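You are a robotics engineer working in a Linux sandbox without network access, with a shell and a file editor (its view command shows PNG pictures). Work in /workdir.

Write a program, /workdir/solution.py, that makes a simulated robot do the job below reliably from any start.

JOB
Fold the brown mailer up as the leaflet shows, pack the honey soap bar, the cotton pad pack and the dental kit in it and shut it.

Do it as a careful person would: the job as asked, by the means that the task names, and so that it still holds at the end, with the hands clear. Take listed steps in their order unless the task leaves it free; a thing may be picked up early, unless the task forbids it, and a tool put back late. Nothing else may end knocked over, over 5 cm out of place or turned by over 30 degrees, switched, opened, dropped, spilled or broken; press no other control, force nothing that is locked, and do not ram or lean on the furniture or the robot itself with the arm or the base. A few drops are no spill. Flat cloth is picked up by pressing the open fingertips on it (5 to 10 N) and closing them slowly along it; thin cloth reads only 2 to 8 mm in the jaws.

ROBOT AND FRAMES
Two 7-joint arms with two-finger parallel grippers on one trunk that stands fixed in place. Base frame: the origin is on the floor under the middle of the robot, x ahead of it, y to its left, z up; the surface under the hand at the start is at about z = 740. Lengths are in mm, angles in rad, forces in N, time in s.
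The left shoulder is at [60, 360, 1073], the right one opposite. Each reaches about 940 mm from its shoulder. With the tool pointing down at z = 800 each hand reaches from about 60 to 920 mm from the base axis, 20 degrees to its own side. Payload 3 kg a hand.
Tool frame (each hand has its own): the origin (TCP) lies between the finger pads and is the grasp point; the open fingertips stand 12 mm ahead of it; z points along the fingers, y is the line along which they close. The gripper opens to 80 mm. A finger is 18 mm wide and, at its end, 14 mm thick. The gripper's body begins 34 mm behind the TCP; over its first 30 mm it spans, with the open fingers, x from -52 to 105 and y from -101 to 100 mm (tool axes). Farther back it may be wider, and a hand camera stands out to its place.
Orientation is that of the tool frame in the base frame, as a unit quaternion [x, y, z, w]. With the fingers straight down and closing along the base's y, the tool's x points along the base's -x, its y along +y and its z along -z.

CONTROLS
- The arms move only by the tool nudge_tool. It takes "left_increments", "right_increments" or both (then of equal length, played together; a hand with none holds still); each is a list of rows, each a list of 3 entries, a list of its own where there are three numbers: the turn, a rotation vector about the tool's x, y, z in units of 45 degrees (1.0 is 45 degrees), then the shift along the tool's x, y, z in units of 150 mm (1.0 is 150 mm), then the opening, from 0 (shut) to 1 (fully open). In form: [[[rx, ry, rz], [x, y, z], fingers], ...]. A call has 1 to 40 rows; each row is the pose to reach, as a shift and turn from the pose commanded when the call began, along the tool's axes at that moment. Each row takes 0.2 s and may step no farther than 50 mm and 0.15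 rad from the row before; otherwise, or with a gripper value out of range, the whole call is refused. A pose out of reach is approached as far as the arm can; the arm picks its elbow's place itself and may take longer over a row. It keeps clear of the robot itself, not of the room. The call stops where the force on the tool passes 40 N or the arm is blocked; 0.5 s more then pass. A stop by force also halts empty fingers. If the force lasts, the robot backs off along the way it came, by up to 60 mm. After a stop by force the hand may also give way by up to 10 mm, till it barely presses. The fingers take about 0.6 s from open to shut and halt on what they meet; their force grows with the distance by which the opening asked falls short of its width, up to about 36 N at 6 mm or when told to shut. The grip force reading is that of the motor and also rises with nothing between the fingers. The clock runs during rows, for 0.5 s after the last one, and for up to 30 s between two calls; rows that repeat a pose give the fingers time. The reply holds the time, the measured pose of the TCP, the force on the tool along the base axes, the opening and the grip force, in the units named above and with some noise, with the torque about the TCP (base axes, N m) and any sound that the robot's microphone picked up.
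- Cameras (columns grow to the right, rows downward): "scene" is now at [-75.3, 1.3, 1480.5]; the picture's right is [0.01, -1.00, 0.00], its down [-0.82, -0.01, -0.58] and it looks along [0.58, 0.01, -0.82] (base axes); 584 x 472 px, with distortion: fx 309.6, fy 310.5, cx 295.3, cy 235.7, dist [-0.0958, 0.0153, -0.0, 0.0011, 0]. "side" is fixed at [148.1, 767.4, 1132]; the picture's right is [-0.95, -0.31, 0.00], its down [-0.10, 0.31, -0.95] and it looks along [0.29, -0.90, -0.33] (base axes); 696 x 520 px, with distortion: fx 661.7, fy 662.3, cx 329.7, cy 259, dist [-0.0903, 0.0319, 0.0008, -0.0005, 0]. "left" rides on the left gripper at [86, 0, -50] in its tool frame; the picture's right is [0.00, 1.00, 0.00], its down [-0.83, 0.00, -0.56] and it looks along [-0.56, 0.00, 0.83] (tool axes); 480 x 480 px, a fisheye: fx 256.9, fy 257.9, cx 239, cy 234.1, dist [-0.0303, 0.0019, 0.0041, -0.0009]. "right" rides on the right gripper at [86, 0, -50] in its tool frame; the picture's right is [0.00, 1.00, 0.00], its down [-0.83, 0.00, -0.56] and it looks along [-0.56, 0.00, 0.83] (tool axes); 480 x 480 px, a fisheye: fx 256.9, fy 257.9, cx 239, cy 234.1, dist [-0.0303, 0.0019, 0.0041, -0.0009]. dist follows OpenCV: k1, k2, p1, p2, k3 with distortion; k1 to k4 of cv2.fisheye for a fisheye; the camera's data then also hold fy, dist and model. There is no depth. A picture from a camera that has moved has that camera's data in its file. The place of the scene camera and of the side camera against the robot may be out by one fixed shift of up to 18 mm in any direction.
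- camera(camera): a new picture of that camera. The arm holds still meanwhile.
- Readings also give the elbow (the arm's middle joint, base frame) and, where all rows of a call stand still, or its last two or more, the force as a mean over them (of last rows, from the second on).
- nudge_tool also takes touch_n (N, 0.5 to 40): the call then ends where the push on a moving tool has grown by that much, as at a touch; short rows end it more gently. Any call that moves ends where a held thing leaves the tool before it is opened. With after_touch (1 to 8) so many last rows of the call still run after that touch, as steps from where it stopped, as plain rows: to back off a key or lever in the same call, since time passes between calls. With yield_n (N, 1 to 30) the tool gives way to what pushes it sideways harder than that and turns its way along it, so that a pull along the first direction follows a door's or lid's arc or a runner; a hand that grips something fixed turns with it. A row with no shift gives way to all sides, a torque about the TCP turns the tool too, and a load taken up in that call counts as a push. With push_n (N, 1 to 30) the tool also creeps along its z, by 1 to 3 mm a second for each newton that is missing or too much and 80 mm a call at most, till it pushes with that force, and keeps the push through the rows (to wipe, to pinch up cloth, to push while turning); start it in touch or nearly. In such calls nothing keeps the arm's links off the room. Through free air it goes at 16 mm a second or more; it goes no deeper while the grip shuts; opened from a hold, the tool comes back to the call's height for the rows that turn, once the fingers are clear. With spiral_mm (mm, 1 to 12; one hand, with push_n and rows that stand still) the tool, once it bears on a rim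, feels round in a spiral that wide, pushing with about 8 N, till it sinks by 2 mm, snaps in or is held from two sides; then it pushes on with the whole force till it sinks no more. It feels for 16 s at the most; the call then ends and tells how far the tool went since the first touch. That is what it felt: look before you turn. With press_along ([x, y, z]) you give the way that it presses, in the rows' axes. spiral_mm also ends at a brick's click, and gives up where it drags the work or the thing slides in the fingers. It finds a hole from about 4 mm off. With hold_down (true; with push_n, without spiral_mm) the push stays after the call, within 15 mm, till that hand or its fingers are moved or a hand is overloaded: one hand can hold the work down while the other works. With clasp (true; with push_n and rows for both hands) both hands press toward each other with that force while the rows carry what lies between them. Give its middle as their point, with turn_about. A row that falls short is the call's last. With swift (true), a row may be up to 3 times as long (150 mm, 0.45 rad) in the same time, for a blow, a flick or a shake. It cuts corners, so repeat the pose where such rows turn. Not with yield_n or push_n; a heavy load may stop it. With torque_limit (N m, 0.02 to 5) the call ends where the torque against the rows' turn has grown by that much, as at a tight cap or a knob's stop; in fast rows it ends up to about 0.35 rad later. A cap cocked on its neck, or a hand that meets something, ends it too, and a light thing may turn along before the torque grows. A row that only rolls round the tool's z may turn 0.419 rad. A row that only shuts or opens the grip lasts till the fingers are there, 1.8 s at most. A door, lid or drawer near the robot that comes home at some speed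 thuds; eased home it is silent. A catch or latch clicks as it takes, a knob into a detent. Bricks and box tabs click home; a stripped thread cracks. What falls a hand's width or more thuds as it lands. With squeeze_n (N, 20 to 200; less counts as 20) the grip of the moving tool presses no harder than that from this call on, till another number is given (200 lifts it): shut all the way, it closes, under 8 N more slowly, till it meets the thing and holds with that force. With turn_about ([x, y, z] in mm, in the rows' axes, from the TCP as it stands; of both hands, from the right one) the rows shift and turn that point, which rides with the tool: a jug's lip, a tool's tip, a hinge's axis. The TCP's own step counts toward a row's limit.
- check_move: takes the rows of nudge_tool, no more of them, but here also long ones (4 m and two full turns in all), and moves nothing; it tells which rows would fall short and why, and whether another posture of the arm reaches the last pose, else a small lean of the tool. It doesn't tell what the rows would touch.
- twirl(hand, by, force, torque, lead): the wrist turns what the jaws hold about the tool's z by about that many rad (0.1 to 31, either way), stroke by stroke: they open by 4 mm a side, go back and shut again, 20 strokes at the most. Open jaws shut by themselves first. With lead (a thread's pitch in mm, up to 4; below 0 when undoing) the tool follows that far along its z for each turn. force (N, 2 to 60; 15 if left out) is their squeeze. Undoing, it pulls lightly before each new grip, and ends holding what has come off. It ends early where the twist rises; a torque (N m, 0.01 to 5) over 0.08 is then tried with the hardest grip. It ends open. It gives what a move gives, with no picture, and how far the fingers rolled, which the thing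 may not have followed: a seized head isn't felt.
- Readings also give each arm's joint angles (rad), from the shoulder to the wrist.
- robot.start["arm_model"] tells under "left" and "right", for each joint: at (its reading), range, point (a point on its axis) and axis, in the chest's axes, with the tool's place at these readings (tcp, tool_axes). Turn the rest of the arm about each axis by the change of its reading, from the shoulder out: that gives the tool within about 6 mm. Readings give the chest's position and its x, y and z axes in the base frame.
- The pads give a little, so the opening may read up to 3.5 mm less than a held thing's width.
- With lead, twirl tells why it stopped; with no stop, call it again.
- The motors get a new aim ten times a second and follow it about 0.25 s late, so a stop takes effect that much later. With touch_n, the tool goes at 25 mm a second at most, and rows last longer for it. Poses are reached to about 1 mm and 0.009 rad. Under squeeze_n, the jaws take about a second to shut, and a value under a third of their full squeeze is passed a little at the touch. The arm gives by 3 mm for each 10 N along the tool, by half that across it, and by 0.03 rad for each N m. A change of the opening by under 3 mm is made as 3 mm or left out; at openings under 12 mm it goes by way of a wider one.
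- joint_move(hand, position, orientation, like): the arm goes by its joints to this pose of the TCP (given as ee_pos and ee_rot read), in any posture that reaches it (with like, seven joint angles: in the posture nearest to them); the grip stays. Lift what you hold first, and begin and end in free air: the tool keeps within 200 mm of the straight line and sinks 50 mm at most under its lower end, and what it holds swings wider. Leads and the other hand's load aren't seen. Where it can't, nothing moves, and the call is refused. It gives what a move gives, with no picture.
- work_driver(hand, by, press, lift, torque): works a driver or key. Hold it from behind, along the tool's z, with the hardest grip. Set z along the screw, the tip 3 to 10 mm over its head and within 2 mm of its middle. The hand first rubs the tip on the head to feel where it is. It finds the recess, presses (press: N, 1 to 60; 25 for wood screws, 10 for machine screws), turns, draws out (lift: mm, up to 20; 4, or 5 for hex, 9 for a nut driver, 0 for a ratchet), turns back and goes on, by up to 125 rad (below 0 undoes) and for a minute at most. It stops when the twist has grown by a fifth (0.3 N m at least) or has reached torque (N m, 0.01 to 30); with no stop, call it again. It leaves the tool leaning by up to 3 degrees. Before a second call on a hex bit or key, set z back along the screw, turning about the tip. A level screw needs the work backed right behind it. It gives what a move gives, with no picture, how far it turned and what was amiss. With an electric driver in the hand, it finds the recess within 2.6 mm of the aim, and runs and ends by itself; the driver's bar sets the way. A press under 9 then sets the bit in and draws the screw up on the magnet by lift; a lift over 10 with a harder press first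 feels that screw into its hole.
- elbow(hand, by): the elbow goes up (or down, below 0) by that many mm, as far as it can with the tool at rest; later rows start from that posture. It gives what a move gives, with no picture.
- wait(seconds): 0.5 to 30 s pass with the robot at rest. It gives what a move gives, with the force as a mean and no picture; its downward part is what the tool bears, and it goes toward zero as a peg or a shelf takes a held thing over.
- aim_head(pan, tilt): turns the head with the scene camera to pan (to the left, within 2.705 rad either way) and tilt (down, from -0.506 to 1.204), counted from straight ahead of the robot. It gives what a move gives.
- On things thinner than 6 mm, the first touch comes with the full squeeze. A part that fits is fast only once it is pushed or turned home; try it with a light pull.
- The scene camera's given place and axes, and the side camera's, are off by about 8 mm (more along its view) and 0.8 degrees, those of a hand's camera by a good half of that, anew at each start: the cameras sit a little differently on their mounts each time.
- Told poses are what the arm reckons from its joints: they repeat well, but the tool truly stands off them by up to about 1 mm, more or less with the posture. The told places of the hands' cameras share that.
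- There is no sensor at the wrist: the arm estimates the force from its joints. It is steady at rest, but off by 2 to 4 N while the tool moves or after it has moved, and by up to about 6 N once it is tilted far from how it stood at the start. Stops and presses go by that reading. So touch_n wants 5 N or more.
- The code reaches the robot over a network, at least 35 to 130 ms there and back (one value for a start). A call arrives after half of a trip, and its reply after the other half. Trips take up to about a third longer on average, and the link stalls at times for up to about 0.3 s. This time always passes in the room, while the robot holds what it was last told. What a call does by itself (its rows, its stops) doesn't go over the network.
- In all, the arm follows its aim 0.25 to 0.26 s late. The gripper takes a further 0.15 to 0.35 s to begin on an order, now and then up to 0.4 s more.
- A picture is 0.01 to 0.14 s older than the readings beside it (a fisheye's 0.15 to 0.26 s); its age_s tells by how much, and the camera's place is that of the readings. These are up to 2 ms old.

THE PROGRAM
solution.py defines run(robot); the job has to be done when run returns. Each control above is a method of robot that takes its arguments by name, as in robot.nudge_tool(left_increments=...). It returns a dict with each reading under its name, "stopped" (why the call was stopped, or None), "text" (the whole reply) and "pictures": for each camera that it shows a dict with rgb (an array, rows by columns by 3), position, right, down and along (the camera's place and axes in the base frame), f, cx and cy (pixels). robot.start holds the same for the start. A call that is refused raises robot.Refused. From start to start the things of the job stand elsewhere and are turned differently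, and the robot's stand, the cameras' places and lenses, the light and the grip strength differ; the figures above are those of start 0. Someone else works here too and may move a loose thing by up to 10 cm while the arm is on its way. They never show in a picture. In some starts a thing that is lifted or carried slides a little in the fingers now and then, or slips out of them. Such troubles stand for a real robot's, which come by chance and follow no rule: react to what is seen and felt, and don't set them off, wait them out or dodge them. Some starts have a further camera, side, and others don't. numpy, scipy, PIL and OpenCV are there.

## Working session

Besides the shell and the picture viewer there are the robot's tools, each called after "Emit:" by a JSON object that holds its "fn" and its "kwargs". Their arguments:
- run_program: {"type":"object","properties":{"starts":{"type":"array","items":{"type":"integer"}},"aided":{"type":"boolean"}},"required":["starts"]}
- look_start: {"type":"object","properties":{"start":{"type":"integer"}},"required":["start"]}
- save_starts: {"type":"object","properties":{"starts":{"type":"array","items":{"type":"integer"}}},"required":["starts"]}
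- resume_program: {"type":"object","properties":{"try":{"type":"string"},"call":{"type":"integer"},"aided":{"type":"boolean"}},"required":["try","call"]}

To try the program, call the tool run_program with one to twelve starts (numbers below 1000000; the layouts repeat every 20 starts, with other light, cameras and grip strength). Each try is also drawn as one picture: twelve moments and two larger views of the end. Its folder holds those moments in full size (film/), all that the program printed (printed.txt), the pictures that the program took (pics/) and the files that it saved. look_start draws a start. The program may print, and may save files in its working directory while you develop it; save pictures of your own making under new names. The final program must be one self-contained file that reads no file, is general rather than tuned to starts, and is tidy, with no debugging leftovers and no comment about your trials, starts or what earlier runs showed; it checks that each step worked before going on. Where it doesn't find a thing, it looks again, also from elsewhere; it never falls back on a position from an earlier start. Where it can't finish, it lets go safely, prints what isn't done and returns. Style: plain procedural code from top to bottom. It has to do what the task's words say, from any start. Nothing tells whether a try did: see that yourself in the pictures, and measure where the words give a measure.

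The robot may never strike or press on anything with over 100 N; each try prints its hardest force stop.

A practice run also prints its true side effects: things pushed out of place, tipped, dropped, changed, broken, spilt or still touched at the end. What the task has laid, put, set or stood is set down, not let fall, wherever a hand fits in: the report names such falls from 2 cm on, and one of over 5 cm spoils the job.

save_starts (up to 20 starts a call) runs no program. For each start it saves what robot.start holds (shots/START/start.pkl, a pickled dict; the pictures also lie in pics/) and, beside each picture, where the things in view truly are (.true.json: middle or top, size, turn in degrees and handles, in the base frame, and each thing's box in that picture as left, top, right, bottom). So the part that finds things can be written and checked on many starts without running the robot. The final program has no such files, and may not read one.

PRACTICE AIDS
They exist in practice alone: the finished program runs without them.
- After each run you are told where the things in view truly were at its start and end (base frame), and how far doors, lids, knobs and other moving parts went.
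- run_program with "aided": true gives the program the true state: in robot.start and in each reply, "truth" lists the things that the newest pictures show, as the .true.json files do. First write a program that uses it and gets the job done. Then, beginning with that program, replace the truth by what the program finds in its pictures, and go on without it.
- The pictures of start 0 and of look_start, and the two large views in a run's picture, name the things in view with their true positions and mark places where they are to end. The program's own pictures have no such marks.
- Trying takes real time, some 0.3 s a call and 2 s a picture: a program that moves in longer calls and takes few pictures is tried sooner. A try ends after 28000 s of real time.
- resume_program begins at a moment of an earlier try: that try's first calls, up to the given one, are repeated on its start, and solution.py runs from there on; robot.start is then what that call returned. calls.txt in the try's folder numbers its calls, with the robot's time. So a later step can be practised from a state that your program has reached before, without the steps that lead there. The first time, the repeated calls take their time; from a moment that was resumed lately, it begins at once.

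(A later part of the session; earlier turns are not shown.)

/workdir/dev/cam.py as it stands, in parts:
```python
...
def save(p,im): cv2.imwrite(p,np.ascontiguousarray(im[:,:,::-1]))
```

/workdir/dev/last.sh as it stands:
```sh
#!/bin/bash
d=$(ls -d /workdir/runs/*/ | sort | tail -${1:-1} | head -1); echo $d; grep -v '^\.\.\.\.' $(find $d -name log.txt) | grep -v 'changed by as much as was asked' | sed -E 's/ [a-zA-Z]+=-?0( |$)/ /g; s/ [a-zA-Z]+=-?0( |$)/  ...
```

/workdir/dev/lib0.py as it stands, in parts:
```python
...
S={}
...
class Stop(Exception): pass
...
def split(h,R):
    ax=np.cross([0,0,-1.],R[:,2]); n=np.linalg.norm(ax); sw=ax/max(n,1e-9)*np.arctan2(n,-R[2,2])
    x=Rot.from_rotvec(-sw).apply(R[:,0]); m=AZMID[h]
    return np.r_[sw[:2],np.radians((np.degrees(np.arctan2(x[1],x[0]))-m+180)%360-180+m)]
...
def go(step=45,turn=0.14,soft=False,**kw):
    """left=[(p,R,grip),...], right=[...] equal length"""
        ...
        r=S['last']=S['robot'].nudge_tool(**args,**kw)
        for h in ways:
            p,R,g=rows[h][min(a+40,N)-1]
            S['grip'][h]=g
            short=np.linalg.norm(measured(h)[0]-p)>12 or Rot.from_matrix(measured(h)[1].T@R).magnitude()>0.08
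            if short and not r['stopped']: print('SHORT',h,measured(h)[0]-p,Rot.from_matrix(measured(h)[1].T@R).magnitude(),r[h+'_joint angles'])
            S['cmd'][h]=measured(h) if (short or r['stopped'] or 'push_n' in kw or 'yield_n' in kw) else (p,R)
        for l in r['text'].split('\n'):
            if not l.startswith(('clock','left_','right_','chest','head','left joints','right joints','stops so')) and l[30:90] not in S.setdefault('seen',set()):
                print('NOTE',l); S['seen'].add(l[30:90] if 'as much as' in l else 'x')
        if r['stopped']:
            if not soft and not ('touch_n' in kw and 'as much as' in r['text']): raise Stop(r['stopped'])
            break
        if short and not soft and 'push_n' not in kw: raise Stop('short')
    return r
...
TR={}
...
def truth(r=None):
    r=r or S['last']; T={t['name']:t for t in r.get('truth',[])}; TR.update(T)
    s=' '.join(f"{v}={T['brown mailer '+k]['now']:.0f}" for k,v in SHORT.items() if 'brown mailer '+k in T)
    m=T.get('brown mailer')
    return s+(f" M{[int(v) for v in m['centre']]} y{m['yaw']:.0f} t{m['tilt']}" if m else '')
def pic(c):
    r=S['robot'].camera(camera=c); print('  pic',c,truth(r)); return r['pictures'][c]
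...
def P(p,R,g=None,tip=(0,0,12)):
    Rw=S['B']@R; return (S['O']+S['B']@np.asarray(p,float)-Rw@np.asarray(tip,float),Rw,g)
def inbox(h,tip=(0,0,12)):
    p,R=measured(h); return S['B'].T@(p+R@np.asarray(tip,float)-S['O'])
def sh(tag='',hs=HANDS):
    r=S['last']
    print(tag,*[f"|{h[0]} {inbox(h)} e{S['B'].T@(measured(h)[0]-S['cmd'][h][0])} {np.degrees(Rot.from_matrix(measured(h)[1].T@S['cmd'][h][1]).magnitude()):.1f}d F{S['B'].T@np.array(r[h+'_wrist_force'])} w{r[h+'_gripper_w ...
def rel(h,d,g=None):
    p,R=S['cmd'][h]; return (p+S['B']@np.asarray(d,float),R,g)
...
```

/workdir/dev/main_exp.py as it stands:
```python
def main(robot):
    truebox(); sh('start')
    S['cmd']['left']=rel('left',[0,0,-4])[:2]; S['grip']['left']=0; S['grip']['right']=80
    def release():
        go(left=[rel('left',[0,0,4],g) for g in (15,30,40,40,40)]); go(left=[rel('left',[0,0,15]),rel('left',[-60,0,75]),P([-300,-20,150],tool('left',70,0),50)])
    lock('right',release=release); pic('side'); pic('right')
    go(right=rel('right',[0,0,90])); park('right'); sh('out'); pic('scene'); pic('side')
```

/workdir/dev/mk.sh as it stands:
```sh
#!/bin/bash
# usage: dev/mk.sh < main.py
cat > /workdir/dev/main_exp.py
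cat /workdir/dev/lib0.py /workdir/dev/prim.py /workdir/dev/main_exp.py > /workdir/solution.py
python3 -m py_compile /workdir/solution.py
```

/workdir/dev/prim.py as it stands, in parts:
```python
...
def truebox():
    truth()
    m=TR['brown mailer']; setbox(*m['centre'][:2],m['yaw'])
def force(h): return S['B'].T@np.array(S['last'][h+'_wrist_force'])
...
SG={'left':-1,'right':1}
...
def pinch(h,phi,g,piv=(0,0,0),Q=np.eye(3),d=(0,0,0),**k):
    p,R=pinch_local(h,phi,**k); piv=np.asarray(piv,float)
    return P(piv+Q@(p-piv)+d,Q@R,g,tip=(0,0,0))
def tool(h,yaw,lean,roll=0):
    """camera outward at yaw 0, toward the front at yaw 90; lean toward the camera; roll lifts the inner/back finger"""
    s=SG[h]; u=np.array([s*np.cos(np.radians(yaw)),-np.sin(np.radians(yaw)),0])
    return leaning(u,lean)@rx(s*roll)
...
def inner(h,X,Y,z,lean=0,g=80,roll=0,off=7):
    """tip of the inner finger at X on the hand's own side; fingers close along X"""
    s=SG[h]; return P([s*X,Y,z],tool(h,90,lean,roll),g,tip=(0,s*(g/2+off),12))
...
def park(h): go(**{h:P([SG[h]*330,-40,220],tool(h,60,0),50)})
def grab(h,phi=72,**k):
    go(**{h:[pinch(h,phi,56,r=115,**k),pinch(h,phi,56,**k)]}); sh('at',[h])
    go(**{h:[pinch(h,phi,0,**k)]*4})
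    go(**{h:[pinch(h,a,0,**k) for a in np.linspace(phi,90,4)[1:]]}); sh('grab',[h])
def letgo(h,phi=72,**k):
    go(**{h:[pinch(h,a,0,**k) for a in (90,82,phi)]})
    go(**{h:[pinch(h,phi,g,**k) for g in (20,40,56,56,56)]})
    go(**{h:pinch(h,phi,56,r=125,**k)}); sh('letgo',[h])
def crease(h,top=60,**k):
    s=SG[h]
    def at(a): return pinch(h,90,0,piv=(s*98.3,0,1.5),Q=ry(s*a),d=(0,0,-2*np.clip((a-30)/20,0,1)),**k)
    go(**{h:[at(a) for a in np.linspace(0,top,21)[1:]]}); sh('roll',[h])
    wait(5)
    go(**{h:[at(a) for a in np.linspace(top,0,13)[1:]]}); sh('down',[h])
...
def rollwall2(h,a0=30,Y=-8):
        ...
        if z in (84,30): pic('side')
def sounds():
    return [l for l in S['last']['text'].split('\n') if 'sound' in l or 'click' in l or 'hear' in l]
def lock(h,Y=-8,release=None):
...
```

```bash
cd /workdir; dev/last.sh | cut -c1-260 | tail -60; tail -3 runs/048*/calls.txt
```

```text
/workdir/runs/048_start18/
start |l [-93.5 0.4 9. ] e[0. 0. 0.] 0.0d F[0.9 0.8 9.2] w3 q[0.2 -0.2 0.5 1. ] |r [110.5 -7.5 16.8] e[0. 0. 0.] 0.0d F[-1. -0.3 1.8] w80 q[-0.6 1.2 0.6 -0.9] B=89 lfe=92 rfe=90 lbe=92 rbe=89 ro=89 rt=98 ri=56 M[509, -164, 741] y-85 t0
round |r [96.2 -7.7 21.4] e[0.1 0.3 1.4] 0.4d F[-0.5 -1.9 6.1] w29 q[-0.6 1.2 0.6 -0.8] F=88 lfe=88 rfe=89 lbe=88 rbe=90 ro=89 rt=92 ri=71 M[509, -168, 741] y-85 t0
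[]
released |r [96.5 -7.4 21.6] e[0.4 0.6 1.6] 0.4d F[-0.1 -1.5 6.4] w28 q[-0.6 1.2 0.6 -0.8] F=84 B=84 rfe=89 rbe=89 ro=89 rt=92 ri=72 rw=1 M[509, -168, 741] y-85 t0
upright |r [93.4 -7.6 23.7] e[0.4 0.4 -0.3] 0.4d F[0.3 -1.7 -1.2] w23 q[-0.7 0.9 0.4 -0.5] F=84 B=84 lfe=80 rfe=90 rbe=89 ro=89 rt=91 ri=73 rw=1 M[510, -168, 742] y-85 t0
[]
14 |r [95.3 -7.8 24.3] e[0.4 0.3 0.3] 0.5d F[1. -1.7 1.5] w18 q[-0.7 0.9 0.4 -0.5] F=83 B=83 lfe=80 rfe=92 rbe=90 ro=90 rt=78 ri=91 rw=1 M[510, -169, 742] y-85 t0
[]
shut |r [95. -7.7 24.1] e[-0. 0.3 0.1] 0.3d F[1.5 -1. 3. ] w9 q[-0.7 0.9 0.4 -0.5] F=82 B=83 rfe=90 rbe=90 ro=90 rt=70 ri=110 rw=1 M[510, -164, 742] y-85 t0
[] 21.6 9.4
open |r [95. -7.6 24.1] e[-0. 0.4 0.1] 0.3d F[1. -1.8 3. ] w30 q[-0.7 0.9 0.4 -0.5] F=83 B=83 rfe=90 rbe=90 ro=90 rt=69 ri=109 rw=1 M[510, -164, 741] y-85 t0
[]
 pic side F=83 B=83 rfe=90 rbe=90 ro=90 rt=69 ri=109 rw=1 M[510, -164, 741] y-85 t0
 pic right F=83 B=83 rfe=90 rbe=90 ro=90 rt=69 ri=109 rw=1 M[510, -164, 741] y-85 t0
out |l [-299.9 -20.1 150.1] e[0.2 -0.1 0.1] 0.3d F[0.6 1. -2. ] w51 q[0.3 -0. 0.6 0.3] |r [329.9 -40.9 219.8] e[-0.1 -0.9 -0.2] 0.3d F[0.7 0.1 -1.2] w49 q[-2.1 0.3 0.8 -1.1] lfe=80 rfe=90 lbe=73 ro=90 rt=69 rw=1 M[510, -164, 741] y-85 t0
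 pic scene lfe=80 rfe=90 lbe=73 ro=90 rt=69 rw=1 M[510, -164, 741] y-85 t0
 pic side lfe=80 rfe=90 lbe=73 ro=90 rt=69 rw=1 M[510, -164, 741] y-85 t0
125 357.5 s nudge_tool
126 357.5 s camera
127 357.6 s camera
```

```bash
cd /workdir; cat runs/048*/printed.txt | head; tail -14 runs/048*/calls.txt | tr '\n' ';'; python3 - <<'E'
from PIL import Image
import glob
f=sorted(glob.glob('/workdir/runs/048_start18/pics/*.png')); print(f)
o=Image.new('RGB',(1300,600))
o.paste(Image.open([x for x in f if 'side' in x][-1]).crop((200,200,480,440)).resize((700,600),Image.LANCZOS),(0,0))
o.paste(Image.open([x for x in f if 'right' in x][-1]).resize((600,600),Image.LANCZOS),(700,0))
o.save('/workdir/pics/m.png')
E
```

```text
114 339.6 s camera;115 341.3 s nudge_tool;116 343.5 s nudge_tool;117 346.6 s nudge_tool;118 347.8 s nudge_tool;119 349.3 s nudge_tool;120 351.4 s nudge_tool;121 353.4 s nudge_tool;122 353.4 s camera;123 353.5 s camera;124 355.1 s nudge_tool;125 357.5 s nudge_tool;126 357.5 s camera;127 357.6 s camera;['/workdir/runs/048_start18/pics/150_side.png', '/workdir/runs/048_start18/pics/159_side.png', '/workdir/runs/048_start18/pics/160_right.png', '/workdir/runs/048_start18/pics/163_scene.png', '/workdir/runs/048_start18/pics/164_side.png']
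```

View /workdir/pics/m.png

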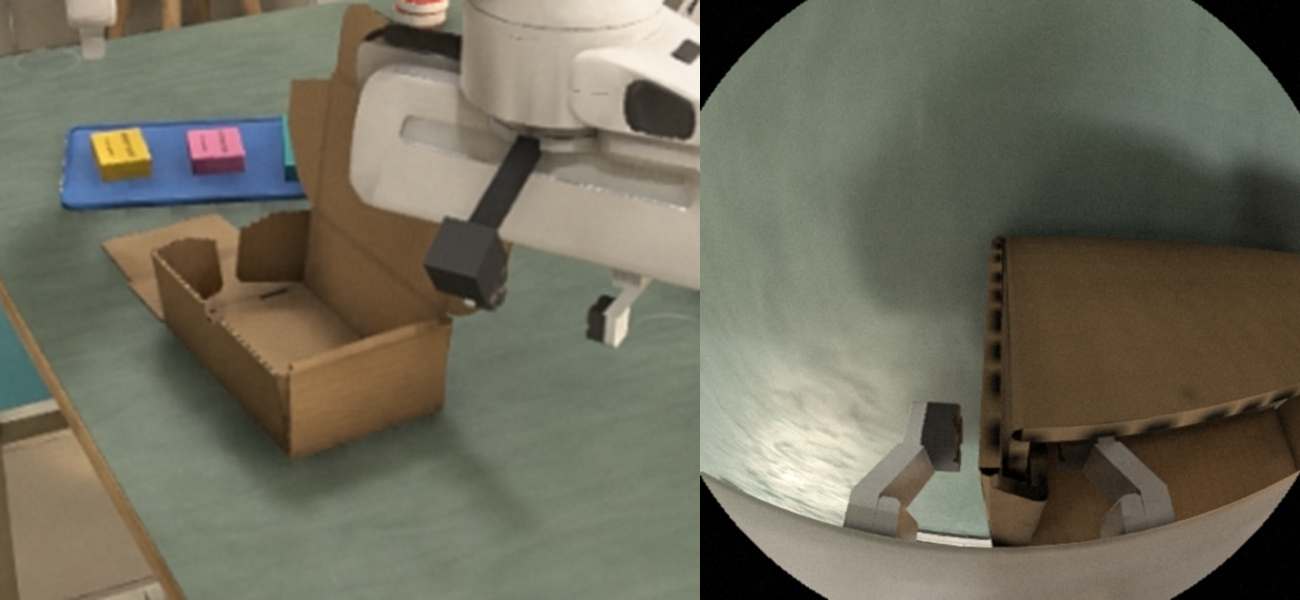

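```bash
cd /workdir; dev/mk.sh <<'E'
def txt():
    print('   ',[l for l in S['last']['text'].split('\n') if not l.startswith(('clock','left','right','chest','head'))],[k for k in S['last'] if not k.startswith(('left','right'))])
def main(robot):
    truebox(); sh('start'); h='right'; H=[h]; Y=-8
    go(right=[P([95,Y,24],tool(h,90,0),14)]*4); sh('14',H); txt()
    go(right=[P([95,Y,24],tool(h,90,0),0)]*5); sh('shut',H); txt()
    for z in (22,20,18,16,14):
        go(right=[P([95,Y,z],tool(h,90,0),0)]*3); sh(f'z{z}',H); txt()
        if force(h)[2]>20: break
    go(right=[P([95,Y,z],tool(h,90,0),30)]*5); sh('open',H); txt()
    for z in (z-2,z-4):
        go(right=[P([95,Y,z],tool(h,90,0),30)]*3); sh(f'z{z}',H); txt()
        if force(h)[2]>20: break
    go(right=rel('right',[0,0,60])); sh('out',H); pic('right')
E
```

```text
(no output)
```

Emit:
{"fn": "resume_program", "kwargs": {"try": "048_start18", "call": 118, "aided": true}}

```text
start 18: the program ran to its end; ended at 362 s after 10 calls; force stops 0; side effects: none; picture: runs/049_start18/film.png
truly, at the start (base frame, mm): brown mailer middle [505.0, -161.0, 741.0], turned -86.0 degrees; honey soap bar middle [500.0, 195.0, 753.0], turned -99.0 degrees; brown mailer inside top [509.0, -160.0, 743.0], turned -86.0 degrees; cotton pad pack middle [578.0, 167.0, 752.0], turned -106.0 degrees; dental kit middle [648.0, 143.0, 752.0], turned -112.0 degrees; brown mailer right back ear middle [603.0, -274.0, 741.0], turned to 0.0 degrees (shut 90.0, open 0.0); brown mailer right outer wall middle [515.0, -291.0, 741.0], turned to -0.0 degrees (shut 90.0, open 0.0); brown mailer right wall top middle [518.0, -327.0, 741.0], turned to 0.0 degrees (shut 90.0, open 0.0); brown mailer back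 wall middle [595.0, -154.0, 741.0], turned to -0.0 degrees (shut 90.0, open 0.0); brown mailer right inner wall middle [520.0, -362.0, 741.0], turned to 0.0 degrees (shut 90.0, open 0.0); brown mailer right lid wing middle [692.0, -258.0, 741.0], turned to 0.0 degrees (shut 90.0, open 0.0); brown mailer right front ear middle [426.0, -288.0, 741.0], turned to -0.0 degrees (shut 90.0, open 0.0); welcome goods tray middle [571.0, 170.0, 744.0], turned -109.0 degrees; brown mailer lid middle [683.0, -147.0, 741.0], turned to -0.0 degrees (shut 90.0, open 0.0); brown mailer front wall middle [415.0, -168.0, 741.0], turned to 0.0 degrees (shut 90.0, open 0.0); brown mailer left back ear middle [584.0, -34.0, 741.0], turned to 0.0 degrees (shut 90.0, open 0.0)
truly, at the end (base frame, mm): brown mailer middle [510.0, -168.0, 741.0], turned -85.0 degrees; honey soap bar middle [500.0, 195.0, 753.0], turned -99.0 degrees; brown mailer inside top [514.0, -168.0, 743.0], turned -85.0 degrees; cotton pad pack middle [578.0, 167.0, 752.0], turned -106.0 degrees; dental kit middle [648.0, 143.0, 752.0], turned -112.0 degrees; brown mailer right wall top middle [519.0, -263.0, 807.0], turned to 80.0 degrees (shut 90.0, open 0.0); brown mailer right inner wall middle [518.0, -259.0, 776.0], turned to 99.3 degrees (shut 90.0, open 0.0); brown mailer right outer wall middle [519.0, -266.0, 774.0], turned to 89.6 degrees (shut 90.0, open 0.0); brown mailer right front ear middle [485.0, -266.0, 774.0], turned to 89.5 degrees (shut 90.0, open 0.0); brown mailer right lid wing middle [583.0, -273.0, 863.0], turned to 0.7 degrees (shut 90.0, open 0.0); brown mailer front wall middle [451.0, -173.0, 774.0], turned to 87.0 degrees (shut 90.0, open 0.0); brown mailer lid middle [574.0, -162.0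, 862.0], turned to -0.4 degrees (shut 90.0, open 0.0); brown mailer back wall middle [569.0, -163.0, 774.0], turned to 87.2 degrees (shut 90.0, open 0.0); brown mailer tuck flap middle [578.0, -162.0, 947.0], turned to -0.0 degrees (shut 90.0, open 0.0); brown mailer left inner wall middle [492.0, 33.0, 742.0], turned to -0.0 degrees (shut 90.0, open 0.0); welcome goods tray middle [571.0, 170.0, 744.0], turned -109.0 degrees
truly, parts that move: brown mailer right back ear turns from 90 (shut) to 0 (open) degrees: 0 at the start, 0 to 0 on the way, 0 at the end; brown mailer right outer wall turns from 90 (shut) to 0 (open) degrees: -0 at the start, -0 to 90 on the way, 89.6 at the end; brown mailer right wall top turns from 90 (shut) to 0 (open) degrees: 0 at the start, 0 to 98.2 on the way, 80 at the end; brown mailer back wall turns from 90 (shut) to 0 (open) degrees: -0 at the start, -0 to 89.2 on the way, 87.2 at the end; brown mailer right inner wall turns from 90 (shut) to 0 (open) degrees: 0 at the start, 0 to 110 on the way, 99.3 at the end; brown mailer right lid wing turns from 90 (shut) to 0 (open) degrees: 0 at the start, 0 to 0.7 on the way, 0.7 at the end; brown mailer right front ear turns from 90 (shut) to 0 (open) degrees: -0 at the start, -0 to 90.8 on the way, 89.5 at the end; brown mailer lid turns from 90 (shut) to 0 (open) degrees: -0 at the start, -0.4 to -0 on the way, -0.4 at the end
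```

```bash
cd /workdir; dev/last.sh | cut -c1-300 | tail -60
```

```text
/workdir/runs/049_start18/
start |l [-304.2 -20.7 150.2] e[0. 0. 0.] 0.0d F[2.4 0.6 -1.6] w51 q[0.3 -0. 0.6 0.3] |r [89.3 -8.2 23.7] e[0. 0. 0.] 0.0d F[0.3 -1.7 -1.2] w23 q[-0.7 0.9 0.4 -0.5] F=84 B=84 lfe=80 rfe=90 ro=89 rt=91 ri=73 rw=1 M[510, -168, 742] y-85 t0
14 |r [94.9 -8.1 24.1] e[-0. -0.1 0.1] 0.5d F[-0.4 -1.9 1.2] w17 q[-0.7 0.9 0.4 -0.5] F=83 B=83 lfe=80 rfe=91 ro=90 rt=76 ri=94 rw=1 M[510, -171, 742] y-85 t0
 [] ['stopped', 'text', 'clock', 'chest position', 'chest axes', 'head pan, tilt', 'truth', 'pictures']
shut |r [94.9 -8.1 24.3] e[-0. -0.1 0.3] 0.2d F[-0.1 -2.2 3.6] w9 q[-0.7 0.9 0.4 -0.5] F=82 B=83 lfe=80 rfe=90 ro=90 rt=70 ri=110 rw=1 M[510, -168, 742] y-85 t0
 [] ['stopped', 'text', 'clock', 'chest position', 'chest axes', 'head pan, tilt', 'truth', 'pictures']
z22 |r [94.9 -8. 24.3] e[-0. -0. 2.3] 0.3d F[-0.6 -3.2 7.1] w9 q[-0.7 0.9 0.4 -0.5] F=82 B=83 lfe=80 rfe=90 ro=90 rt=70 ri=110 rw=1 M[510, -168, 742] y-85 t0
 [] ['stopped', 'text', 'clock', 'chest position', 'chest axes', 'head pan, tilt', 'truth', 'pictures']
z20 |r [94.9 -8. 24.2] e[-0. -0. 4.2] 0.3d F[-0.3 -5.1 12.4] w9 q[-0.7 0.9 0.4 -0.5] F=82 B=83 lfe=80 rfe=90 ro=90 rt=70 ri=110 rw=1 M[510, -168, 742] y-85 t0
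 [] ['stopped', 'text', 'clock', 'chest position', 'chest axes', 'head pan, tilt', 'truth', 'pictures']
z18 |r [95. -7.9 24.2] e[-0. 0.1 6.2] 0.3d F[0.2 -6.4 17.9] w9 q[-0.7 0.9 0.4 -0.5] F=83 B=83 lfe=80 rfe=90 ro=90 rt=71 ri=109 rw=1 M[510, -168, 742] y-85 t0
 [] ['stopped', 'text', 'clock', 'chest position', 'chest axes', 'head pan, tilt', 'truth', 'pictures']
z16 |r [95. -7.8 24. ] e[-0. 0.1 8. ] 0.4d F[0.5 -5.2 22.7] w9 q[-0.7 0.9 0.4 -0.5] F=83 B=83 lfe=80 rfe=90 ro=90 rt=72 ri=108 rw=1 M[510, -168, 742] y-85 t0
 [] ['stopped', 'text', 'clock', 'chest position', 'chest axes', 'head pan, tilt', 'truth', 'pictures']
open |r [94.7 -7.9 24. ] e[-0.2 0. 8. ] 0.4d F[0.3 -1.5 -0.1] w30 q[-0.7 0.9 0.4 -0.5] F=83 B=83 lfe=80 rfe=90 ro=90 rt=72 ri=107 rw=1 M[510, -168, 741] y-85 t0
 [] ['stopped', 'text', 'clock', 'chest position', 'chest axes', 'head pan, tilt', 'truth', 'pictures']
z14 |r [94.5 -7.4 22.9] e[-0.5 0.4 8.9] 0.6d F[-1.5 -4.9 24.9] w30 q[-0.7 0.9 0.4 -0.5] F=83 B=83 lfe=80 rfe=90 ro=90 rt=80 ri=99 rw=1 M[510, -168, 742] y-85 t0
 [] ['stopped', 'text', 'clock', 'chest position', 'chest axes', 'head pan, tilt', 'truth', 'pictures']
NOTE heard: click, click
out |r [94.6 -8.8 74. ] e[-0.4 -0.9 0. ] 0.4d F[0.8 -0.5 -1.6] w30 q[-0.9 0.7 0.5 -0.4] F=87 B=87 rfe=90 ro=90 rt=80 ri=99 rw=1 M[510, -168, 741] y-85 t0
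 pic right F=87 B=87 rfe=90 ro=90 rt=80 ri=99 rw=1 M[510, -168, 741] y-85 t0
```

```bash
cd /workdir
python3 - <<'E'
s=open('/workdir/dev/prim.py').read()
a=s.index('def sounds')
s=s[:a]+'''def lock(h,Y=-8,release=None,roll=-15):
    H=[h]; s=SG[h]
    def back(X,z,g=80): return inner(h,X,Y,z,g=g,off=13,roll=roll)
    go(**{h:[back(62,28,60),back(68,27,40),back(70,27,28),back(70,27,28)]},step=4); sh('round',H)
    if release: release(); sh('released',H)
    go(**{h:[P([s*93,Y,25],tool(h,90,0),24)]*2},step=4); sh('upright',H)
    click(h,Y)
def click(h,Y=-8):
    H=[h]; s=SG[h]
    go(**{h:[P([s*93,Y,19],tool(h,90,0),24)]*2},step=2); sh('palm',H)
    go(**{h:[P([s*95,Y,19],tool(h,90,0),14)]*4}); sh('14',H)
    go(**{h:[P([s*95,Y,19],tool(h,90,0),0)]*5}); sh('shut',H)
    go(**{h:[P([s*95,Y,15],tool(h,90,0),0)]*4},step=2); sh('press',H)
    go(**{h:[P([s*95,Y,15],tool(h,90,0),30)]*5}); sh('open',H)
    go(**{h:[P([s*95,Y,14],tool(h,90,0),30)]*5}); sh('press',H)
    go(**{h:[P([s*95,Y,28],tool(h,90,0),30)]*3},step=5); sh('up',H)
    go(**{h:P([s*95,Y,100],tool(h,90,0),30)}); sh('out',H)
'''
open('/workdir/dev/prim.py','w').write(s)
s=open('/workdir/dev/lib0.py').read()
s=s.replace("else 'x')","else '')").replace("and l[30:90] not in S.setdefault('seen',set()):","and (l.startswith('heard') or l[30:90] not in S.setdefault('seen',set())):")
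open('/workdir/dev/lib0.py','w').write(s)
E
dev/mk.sh <<'E'
def main(robot):
    truebox(); sh('start')
    click('right'); park('right'); pic('scene'); truebox()
    K=dict(X=60,out=-10)
    grab('left',88,**K); crease('left',**K); letgo('left',88,**K); park('left'); pic('scene'); truebox(); print('MARK')
    grab('right',88,X=60,out=20); go(right=[pinch('right',89,0,d=(0,0,-6),X=60,out=20)]*3); truebox()
    rollwall2('left'); sh('both')
    def release(): letgo('right',88,X=60,out=20); park('right')
    lock('left',release=release); park('left'); pic('scene'); pic('side')
E
```

```text
(no output)
```

Emit:
{"fn": "resume_program", "kwargs": {"try": "048_start18", "call": 118, "aided": true}}

```text
start 18: the program ran to its end; ended at 367 s after 11 calls; force stops 1, the hardest at 40 N; side effects: welcome box left side is still touched; welcome box front is still touched; picture: runs/050_start18/film.png
truly, at the start (base frame, mm): brown mailer middle [505.0, -161.0, 741.0], turned -86.0 degrees; honey soap bar middle [500.0, 195.0, 753.0], turned -99.0 degrees; brown mailer inside top [509.0, -160.0, 743.0], turned -86.0 degrees; cotton pad pack middle [578.0, 167.0, 752.0], turned -106.0 degrees; dental kit middle [648.0, 143.0, 752.0], turned -112.0 degrees; brown mailer right back ear middle [603.0, -274.0, 741.0], turned to 0.0 degrees (shut 90.0, open 0.0); brown mailer right outer wall middle [515.0, -291.0, 741.0], turned to -0.0 degrees (shut 90.0, open 0.0); brown mailer right wall top middle [518.0, -327.0, 741.0], turned to 0.0 degrees (shut 90.0, open 0.0); brown mailer back wall middle [595.0, -154.0, 741.0], turned to -0.0 degrees (shut 90.0, open 0.0); brown mailer right inner wall middle [520.0, -362.0, 741.0], turned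 to 0.0 degrees (shut 90.0, open 0.0); brown mailer right lid wing middle [692.0, -258.0, 741.0], turned to 0.0 degrees (shut 90.0, open 0.0); brown mailer right front ear middle [426.0, -288.0, 741.0], turned to -0.0 degrees (shut 90.0, open 0.0); welcome goods tray middle [571.0, 170.0, 744.0], turned -109.0 degrees; brown mailer lid middle [683.0, -147.0, 741.0], turned to -0.0 degrees (shut 90.0, open 0.0); brown mailer front wall middle [415.0, -168.0, 741.0], turned to 0.0 degrees (shut 90.0, open 0.0); brown mailer left back ear middle [584.0, -34.0, 741.0], turned to 0.0 degrees (shut 90.0, open 0.0)
truly, at the end (base frame, mm): brown mailer middle [455.0, -302.0, 791.0], turned -69.0 degrees; honey soap bar middle [500.0, 195.0, 753.0], turned -99.0 degrees; brown mailer inside top [458.0, -301.0, 788.0], turned -69.0 degrees; cotton pad pack middle [578.0, 167.0, 752.0], turned -106.0 degrees; dental kit middle [648.0, 143.0, 752.0], turned -112.0 degrees; brown mailer left front ear middle [432.0, -210.0, 838.0], turned to 90.8 degrees (shut 90.0, open 0.0); brown mailer left outer wall middle [410.0, -180.0, 792.0], turned to 1.0 degrees (shut 90.0, open 0.0); brown mailer left wall top middle [398.0, -146.0, 792.0], turned to 1.0 degrees (shut 90.0, open 0.0); brown mailer left inner wall middle [387.0, -112.0, 793.0], turned to 0.8 degrees (shut 90.0, open 0.0); brown mailer front wall middle [452.0, -304.0, 859.0], turned to 85.4 degrees (shut 90.0, open 0.0); brown mailer right front ear middle [499.0, -388.0, 837.0], turned to 88.6 degrees (shut 90.0, open 0.0); brown mailer right wall top middle [547.0, -417.0, 818.0], turned to 53.7 degrees (shut 90.0, open 0.0); brown mailer back wall middle [513.0, -281.0, 746.0], turned to 66.8 degrees (shut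 90.0, open 0.0); brown mailer right inner wall middle [554.0, -385.0, 829.0], turned to 42.9 degrees (shut 90.0, open 0.0); brown mailer right outer wall middle [517.0, -407.0, 803.0], turned to 50.1 degrees (shut 90.0, open 0.0); brown mailer left lid wing middle [557.0, -146.0, 758.0], turned to 0.1 degrees (shut 90.0, open 0.0)
truly, parts that move: brown mailer right back ear turns from 90 (shut) to 0 (open) degrees: 0 at the start, 0 to 0 on the way, 0 at the end; brown mailer right outer wall turns from 90 (shut) to 0 (open) degrees: -0 at the start, -0 to 89.1 on the way, 50.1 at the end; brown mailer right wall top turns from 90 (shut) to 0 (open) degrees: 0 at the start, 0 to 98.2 on the way, 53.7 at the end; brown mailer back wall turns from 90 (shut) to 0 (open) degrees: -0 at the start, -0 to 89.2 on the way, 66.8 at the end; brown mailer right inner wall turns from 90 (shut) to 0 (open) degrees: 0 at the start, 0 to 75.4 on the way, 42.9 at the end; brown mailer right lid wing turns from 90 (shut) to 0 (open) degrees: 0 at the start, 0 to 0.7 on the way, 0.5 at the end; brown mailer right front ear turns from 90 (shut) to 0 (open) degrees: -0 at the start, -0 to 89.6 on the way, 88.6 at the end; brown mailer lid turns from 90 (shut) to 0 (open) degrees: -0 at the start, -0.5 to -0 on the way, -0.5 at the end
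```

```bash
cd /workdir; dev/last.sh | cut -c1-230 | tail -60
```

```text
/workdir/runs/050_start18/
start |l [-304.2 -20.7 150.2] e[0. 0. 0.] 0.0d F[2.4 0.6 -1.6] w51 q[0.3 -0. 0.6 0.3] |r [89.3 -8.2 23.7] e[0. 0. 0.] 0.0d F[0.3 -1.7 -1.2] w23 q[-0.7 0.9 0.4 -0.5] F=84 B=84 lfe=80 rfe=90 ro=89 rt=91 ri=73 rw=1 M[510, -168, 742] 
palm |r [91.9 -7.8 21.8] e[-1. 0.2 2.8] 0.3d F[-1.8 -2.3 7. ] w23 q[-0.7 0.9 0.4 -0.5] F=84 B=84 lfe=80 rfe=89 ro=89 rt=91 ri=73 rw=1 M[510, -171, 741] y-85 t0
14 |r [94.3 -7.7 22. ] e[-0.6 0.2 3. ] 0.5d F[-0.9 -2.2 7.7] w22 q[-0.7 0.9 0.4 -0.6] F=84 B=84 lfe=80 rfe=89 ro=89 rt=90 ri=74 rw=1 M[510, -173, 742] y-85 t0
shut |r [94.7 -7.5 22.1] e[-0.2 0.4 3.1] 0.7d F[0.1 -1.8 7.7] w22 q[-0.7 0.9 0.4 -0.6] F=84 B=84 lfe=80 rfe=89 ro=89 rt=90 ri=75 rw=1 M[511, -173, 741] y-85 t0
press |r [94.8 -7.5 22.1] e[-0.1 0.4 7.1] 0.7d F[1.8 -2.8 16.6] w22 q[-0.7 0.9 0.4 -0.6] F=84 B=84 lfe=80 rfe=89 ro=89 rt=89 ri=75 rw=1 M[511, -173, 741] y-85 t0
open |r [94.3 -7.4 22.4] e[-0.6 0.5 7.4] 0.8d F[0.9 -0.9 3.2] w31 q[-0.7 0.9 0.4 -0.6] F=84 B=84 lfe=80 rfe=89 ro=89 rt=87 ri=69 rw=1 M[511, -176, 741] y-85 t0
press |r [94.6 -7.4 22. ] e[-0.4 0.5 8. ] 0.4d F[0. -3.4 22.7] w31 q[-0.7 0.9 0.4 -0.5] F=84 B=84 lfe=80 rfe=89 ro=89 rt=90 ri=67 rw=1 M[511, -176, 741] y-85 t0
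up |r [94.9 -8.7 27.3] e[-0.1 -0.7 -0.7] 0.3d F[0.7 -0.6 1.4] w30 q[-0.7 0.9 0.4 -0.5] F=84 B=84 lfe=80 rfe=89 ro=89 rt=88 ri=67 rw=1 M[510, -178, 744] y-85 t1
out |r [94.8 -8.8 99.6] e[-0.1 -0.8 -0.4] 0.2d F[0.9 -1. -0.5] w30 q[-1. 0.6 0.5 -0.3] F=83 B=83 lfe=80 rfe=89 ro=88 rt=85 ri=65 rw=1 M[494, -184, 793] y-84 t29
 pic scene F=70 lfe=80 rfe=87 lo=1 lt=1 li=1 ro=51 rt=54 ri=43 M[439, -257, 797] y-82 t74
NOTE stopped in row 12 (left hand): the force on the tool passed its limit at 40 N (the readings are from after the stop); the commanded pose is now the measured one
left',**K); letgo('left',88,**K); park('left'); pic('scene'); truebox(); print('MARK')
 ~~~~^^^^^^^^^^^^^^^
 File "solution.py", line 221, in grab
 go(**{h:[pinch(h,phi,56,r=115,**k),pinch(h,phi,56,**k)]}); sh('at',[h])
 ~~^^^^^^^^^^^^^^^^^^^^^^^^^^^^^^^^^^^^^^^^^^^^^^^^^^^^^^^
 File "solution.py", line 65, in go
 if not soft and not ('touch_n' in kw and 'as much as' in r['text']): raise Stop(r['stopped'])
 ^^^^^^^^^^^^^^^^^^^^^^^^
<run_path>.Stop: stopped in row 12 (left hand): the force on the tool passed its limit at 40 N (the readings are from after the stop); the commanded pose is now the measured one

end |l [-58.4 -62.5 93.3] e[0. 0. 0.] 0.0d F[-0.9 1.1 0.7] w57 q[0.5 -0.5 1. -0.1] |r [249.8 25.1 219.2] e[0.6 -0.4 -0.8] 0.4d F[0.8 -0.2 0.2] w49 q[-2.1 0.3 0.8 -1.1] F=85 B=67 lfe=91 rfe=89 lo=1 lt=1 li=1 ro=50 rt=54 ri=43 M[455
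```

```bash
cd /workdir
dev/mk.sh <<'E'
def main(robot):
    truebox(); sh('start'); h='right'; H=[h]; Y=-8; X=inbox(h)[0]; S['grip'][h]=0
    def at(z,g): return P([X,Y,z],tool(h,90,0),g)
    def sh2(t):
        truth(); print(t,inbox(h)[2].round(1),force(h),[TR['brown mailer '+n]['now'] for n in ('front wall','back wall','right outer wall','right wall top','right inner wall')])
    go(right=[at(24,20)]*4); sh2('open')
    for z in (21,19,17,15,13,11):
        go(right=[at(z,20)]*3,step=2); sh2(f'z{z}')
        go(right=[at(z,20)]*5); sh2(f'  still')
    go(right=[at(20,20)]*3,step=3); sh2('less')
    go(right=[at(26,20)]*3,step=3); sh2('up')
    go(right=[at(26,40)]*3,step=3); sh2('up')
    go(right=at(100,40)); park('right'); pic('scene'); truebox()
    K=dict(X=60,out=-10)
    grab('left',88,**K); crease('left',**K); letgo('left',88,**K); park('left'); pic('scene'); truebox(); print('MARK')
    grab('right',88,X=60,out=20); go(right=[pinch('right',89,0,d=(0,0,-6),X=60,out=20)]*3); truebox()
    rollwall2('left'); sh('both')
E
```

```text
(no output)
```

Emit:
{"fn": "resume_program", "kwargs": {"try": "048_start18", "call": 120, "aided": true}}

```text
start 18: the program ran to its end; ended at 358 s after 5 calls; force stops 0; side effects: welcome box right roll is still touched; picture: runs/051_start18/film.png
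truly, at the start (base frame, mm): brown mailer middle [505.0, -161.0, 741.0], turned -86.0 degrees; honey soap bar middle [500.0, 195.0, 753.0], turned -99.0 degrees; brown mailer inside top [509.0, -160.0, 743.0], turned -86.0 degrees; cotton pad pack middle [578.0, 167.0, 752.0], turned -106.0 degrees; dental kit middle [648.0, 143.0, 752.0], turned -112.0 degrees; brown mailer right back ear middle [603.0, -274.0, 741.0], turned to 0.0 degrees (shut 90.0, open 0.0); brown mailer right outer wall middle [515.0, -291.0, 741.0], turned to -0.0 degrees (shut 90.0, open 0.0); brown mailer right wall top middle [518.0, -327.0, 741.0], turned to 0.0 degrees (shut 90.0, open 0.0); brown mailer back wall middle [595.0, -154.0, 741.0], turned to -0.0 degrees (shut 90.0, open 0.0); brown mailer right inner wall middle [520.0, -362.0, 741.0], turned to 0.0 degrees (shut 90.0, open 0.0); brown mailer right lid wing middle [692.0, -258.0, 741.0], turned to 0.0 degrees (shut 90.0, open 0.0); brown mailer right front ear middle [426.0, -288.0, 741.0], turned to -0.0 degrees (shut 90.0, open 0.0); welcome goods tray middle [571.0, 170.0, 744.0], turned -109.0 degrees; brown mailer lid middle [683.0, -147.0, 741.0], turned to -0.0 degrees (shut 90.0, open 0.0); brown mailer front wall middle [415.0, -168.0, 741.0], turned to 0.0 degrees (shut 90.0, open 0.0); brown mailer left back ear middle [584.0, -34.0, 741.0], turned to 0.0 degrees (shut 90.0, open 0.0)
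truly, at the end (base frame, mm): brown mailer middle [509.0, -164.0, 741.0], turned -85.0 degrees; honey soap bar middle [500.0, 195.0, 753.0], turned -99.0 degrees; brown mailer inside top [513.0, -164.0, 743.0], turned -85.0 degrees; cotton pad pack middle [578.0, 167.0, 752.0], turned -106.0 degrees; dental kit middle [648.0, 143.0, 752.0], turned -112.0 degrees; brown mailer right inner wall middle [518.0, -255.0, 776.0], turned to 97.9 degrees (shut 90.0, open 0.0); brown mailer right outer wall middle [518.0, -262.0, 774.0], turned to 89.8 degrees (shut 90.0, open 0.0); brown mailer right front ear middle [485.0, -262.0, 774.0], turned to 89.6 degrees (shut 90.0, open 0.0); brown mailer right wall top middle [518.0, -259.0, 807.0], turned to 81.4 degrees (shut 90.0, open 0.0); brown mailer front wall middle [451.0, -169.0, 774.0], turned to 87.4 degrees (shut 90.0, open 0.0); brown mailer right lid wing middle [581.0, -269.0, 863.0], turned to 0.7 degrees (shut 90.0, open 0.0); brown mailer back wall middle [568.0, -159.0, 774.0], turned to 87.8 degrees (shut 90.0, open 0.0); brown mailer lid middle [572.0, -159.0, 862.0], turned to -0.4 degrees (shut 90.0, open 0.0); brown mailer left inner wall middle [491.0, 37.0, 742.0], turned to -0.0 degrees (shut 90.0, open 0.0); brown mailer left front ear middle [467.0, -68.0, 774.0], turned to 79.8 degrees (shut 90.0, open 0.0); welcome goods tray middle [571.0, 170.0, 744.0], turned -109.0 degrees
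truly, parts that move: brown mailer right back ear turns from 90 (shut) to 0 (open) degrees: 0 at the start, 0 to 0 on the way, 0 at the end; brown mailer right outer wall turns from 90 (shut) to 0 (open) degrees: -0 at the start, -0 to 90 on the way, 89.8 at the end; brown mailer right wall top turns from 90 (shut) to 0 (open) degrees: 0 at the start, 0 to 98.2 on the way, 81.4 at the end; brown mailer back wall turns from 90 (shut) to 0 (open) degrees: -0 at the start, -0 to 89.2 on the way, 87.8 at the end; brown mailer right inner wall turns from 90 (shut) to 0 (open) degrees: 0 at the start, 0 to 109.8 on the way, 97.9 at the end; brown mailer right lid wing turns from 90 (shut) to 0 (open) degrees: 0 at the start, 0 to 0.7 on the way, 0.7 at the end; brown mailer right front ear turns from 90 (shut) to 0 (open) degrees: -0 at the start, -0 to 91.5 on the way, 89.6 at the end; brown mailer lid turns from 90 (shut) to 0 (open) degrees: -0 at the start, -0.4 to -0 on the way, -0.4 at the end
```

```bash
cd /workdir; dev/last.sh | cut -c1-200 | tail -60
```

```text
/workdir/runs/051_start18/
start |l [-300. -21. 150.1] e[0. 0. 0.] 0.0d F[2.3 0.6 -1.7] w51 q[0.3 -0. 0.6 0.3] |r [95. -8.6 24.2] e[0. 0. 0.] 0.0d F[1.5 -1. 3. ] w9 q[-0.7 0.9 0.4 -0.5] F=82 B=83 lfe=80 rfe=90 ro=90 rt=70 ri=11
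open 24.1 [0.6 -1.5 2.9] [82.6, 82.6, 89.9, 70.3, 108.8]
z21 23.8 [0.6 -3. 8.1] [82.7, 82.7, 89.9, 72.1, 107.0]
 still 23.5 [-1. -3. 8.2] [82.9, 82.9, 90.0, 74.5, 104.7]
z19 22.9 [0.1 -4.9 12.4] [83.1, 83.2, 90.0, 79.0, 100.3]
NOTE heard: click, click
Traceback (most recent call last):
 File "solution.py", line 95, in run
 try: main(robot)
 ~~~~^^^^^^^
 File "solution.py", line 295, in main
 go(right=[at(z,20)]*5); sh2(f' still')
 ~~^^^^^^^^^^^^^^^^^^^^
 File "solution.py", line 63, in go
 print('NOTE',l); S['seen'].add(l[30:90] if 'as much as' in l else '')
 ~^^^^^^^^
KeyError: 'seen'

end |l [-300.2 -21.2 150.2] e[-0.1 -0.2 0.1] 0.0d F[2.2 0.5 -1.7] w51 q[0.3 -0. 0.6 0.3] |r [94.5 -8.2 22.7] e[-0.5 -0.3 3.7] 0.5d F[0.4 -4.8 12. ] w20 q[-0.7 0.9 0.4 -0.5] F=87 B=88 lfe=80 rfe=90 ro=
```

```bash
cd /workdir
python3 - <<'E'
s=open('/workdir/dev/lib0.py').read()
s=s.replace("S['seen'].add(","S.setdefault('seen',set()).add(")
open('/workdir/dev/lib0.py','w').write(s)
s=open('/workdir/dev/prim.py').read()
a=s.index('def click')
s=s[:a]+'''def click(h,Y=-8):
    H=[h]; s=SG[h]
    def at(z,g): return P([s*95,Y,z],tool(h,90,0),g)
    go(**{h:[at(25,14)]*3+[at(25,0)]*5}); sh('shut',H)
    if S['last'][h+'_gripper_width']>12: raise Stop('wall not closed')
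    go(**{h:[at(25,20)]*4}); sh('open',H)
    go(**{h:[at(17,20)]*8},step=2); sh('press',H)
    go(**{h:[at(26,20),at(26,44),at(26,44),at(26,44)]},step=5); sh('up',H)
    go(**{h:at(100,44)}); sh('out',H)
'''
open('/workdir/dev/prim.py','w').write(s)
E
tail -1 runs/051*/calls.txt
dev/mk.sh <<'E'
def main(robot):
    truebox(); sh('start'); h='right'; H=[h]; Y=-8; X=inbox(h)[0]
    def at(z,g): return P([X,Y,z],tool(h,90,0),g)
    go(right=[at(27,20)]+[at(27,44)]*3,step=3); sh('up',H)
    go(right=at(100,40)); park('right'); pic('scene'); truebox()
    K=dict(X=60,out=-10)
    grab('left',88,**K); crease('left',**K); letgo('left',88,**K); park('left'); pic('scene'); truebox(); print('MARK')
    grab('right',88,X=60,out=20); go(right=[pinch('right',89,0,d=(0,0,-6),X=60,out=20)]*3); truebox()
    rollwall2('left'); sh('both')
    def release(): letgo('right',88,X=60,out=20); park('right')
    lock('left',release=release); park('left'); pic('scene'); pic('side')
E
```

```text
125 358.5 s nudge_tool
```

Emit:
{"fn": "resume_program", "kwargs": {"try": "051_start18", "call": 125, "aided": true}}

```text
start 18: the program ran to its end; ended at 434 s after 39 calls; force stops 0; side effects: welcome box left side is still touched; welcome box left inner is still touched; picture: runs/052_start18/film.png
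truly, at the start (base frame, mm): brown mailer middle [505.0, -161.0, 741.0], turned -86.0 degrees; honey soap bar middle [500.0, 195.0, 753.0], turned -99.0 degrees; brown mailer inside top [509.0, -160.0, 743.0], turned -86.0 degrees; cotton pad pack middle [578.0, 167.0, 752.0], turned -106.0 degrees; dental kit middle [648.0, 143.0, 752.0], turned -112.0 degrees; brown mailer right back ear middle [603.0, -274.0, 741.0], turned to 0.0 degrees (shut 90.0, open 0.0); brown mailer right outer wall middle [515.0, -291.0, 741.0], turned to -0.0 degrees (shut 90.0, open 0.0); brown mailer right wall top middle [518.0, -327.0, 741.0], turned to 0.0 degrees (shut 90.0, open 0.0); brown mailer back wall middle [595.0, -154.0, 741.0], turned to -0.0 degrees (shut 90.0, open 0.0); brown mailer right inner wall middle [520.0, -362.0, 741.0], turned to 0.0 degrees (shut 90.0, open 0.0); brown mailer right lid wing middle [692.0, -258.0, 741.0], turned to 0.0 degrees (shut 90.0, open 0.0); brown mailer right front ear middle [426.0, -288.0, 741.0], turned to -0.0 degrees (shut 90.0, open 0.0); welcome goods tray middle [571.0, 170.0, 744.0], turned -109.0 degrees; brown mailer lid middle [683.0, -147.0, 741.0], turned to -0.0 degrees (shut 90.0, open 0.0); brown mailer front wall middle [415.0, -168.0, 741.0], turned to 0.0 degrees (shut 90.0, open 0.0); brown mailer left back ear middle [584.0, -34.0, 741.0], turned to 0.0 degrees (shut 90.0, open 0.0)
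truly, at the end (base frame, mm): brown mailer middle [509.0, -160.0, 742.0], turned -85.0 degrees; honey soap bar middle [500.0, 195.0, 753.0], turned -99.0 degrees; brown mailer inside top [513.0, -160.0, 744.0], turned -85.0 degrees; cotton pad pack middle [578.0, 167.0, 752.0], turned -106.0 degrees; dental kit middle [648.0, 143.0, 752.0], turned -112.0 degrees; brown mailer left inner wall middle [502.0, -77.0, 778.0], turned to 78.8 degrees (shut 90.0, open 0.0); brown mailer left outer wall middle [501.0, -62.0, 776.0], turned to 89.7 degrees (shut 90.0, open 0.0); brown mailer left front ear middle [468.0, -68.0, 775.0], turned to 89.5 degrees (shut 90.0, open 0.0); brown mailer left wall top middle [501.0, -66.0, 809.0], turned to 86.2 degrees (shut 90.0, open 0.0); brown mailer left back ear middle [534.0, -63.0, 775.0], turned to 89.5 degrees (shut 90.0, open 0.0); brown mailer front wall middle [451.0, -165.0, 775.0], turned to 87.8 degrees (shut 90.0, open 0.0); brown mailer back wall middle [568.0, -155.0, 775.0], turned to 88.1 degrees (shut 90.0, open 0.0); brown mailer left lid wing middle [561.0, -45.0, 865.0], turned to 0.2 degrees (shut 90.0, open 0.0); brown mailer lid middle [571.0, -156.0, 863.0], turned to -0.4 degrees (shut 90.0, open 0.0); brown mailer right inner wall middle [517.0, -251.0, 776.0], turned to 97.5 degrees (shut 90.0, open 0.0); brown mailer right front ear middle [484.0, -258.0, 774.0], turned to 89.5 degrees (shut 90.0, open 0.0)
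truly, parts that move: brown mailer right back ear turns from 90 (shut) to 0 (open) degrees: 0 at the start, 0 to 89.6 on the way, 89.5 at the end; brown mailer right outer wall turns from 90 (shut) to 0 (open) degrees: -0 at the start, -0 to 90 on the way, 89.6 at the end; brown mailer right wall top turns from 90 (shut) to 0 (open) degrees: 0 at the start, 0 to 81.8 on the way, 81.8 at the end; brown mailer back wall turns from 90 (shut) to 0 (open) degrees: -0 at the start, -0 to 88.1 on the way, 88.1 at the end; brown mailer right inner wall turns from 90 (shut) to 0 (open) degrees: 0 at the start, 0 to 109.8 on the way, 97.5 at the end; brown mailer right lid wing turns from 90 (shut) to 0 (open) degrees: 0 at the start, 0 to 0.7 on the way, 0.7 at the end; brown mailer right front ear turns from 90 (shut) to 0 (open) degrees: -0 at the start, -0 to 89.6 on the way, 89.5 at the end; brown mailer lid turns from 90 (shut) to 0 (open) degrees: -0 at the start, -0.4 to -0 on the way, -0.4 at the end
```

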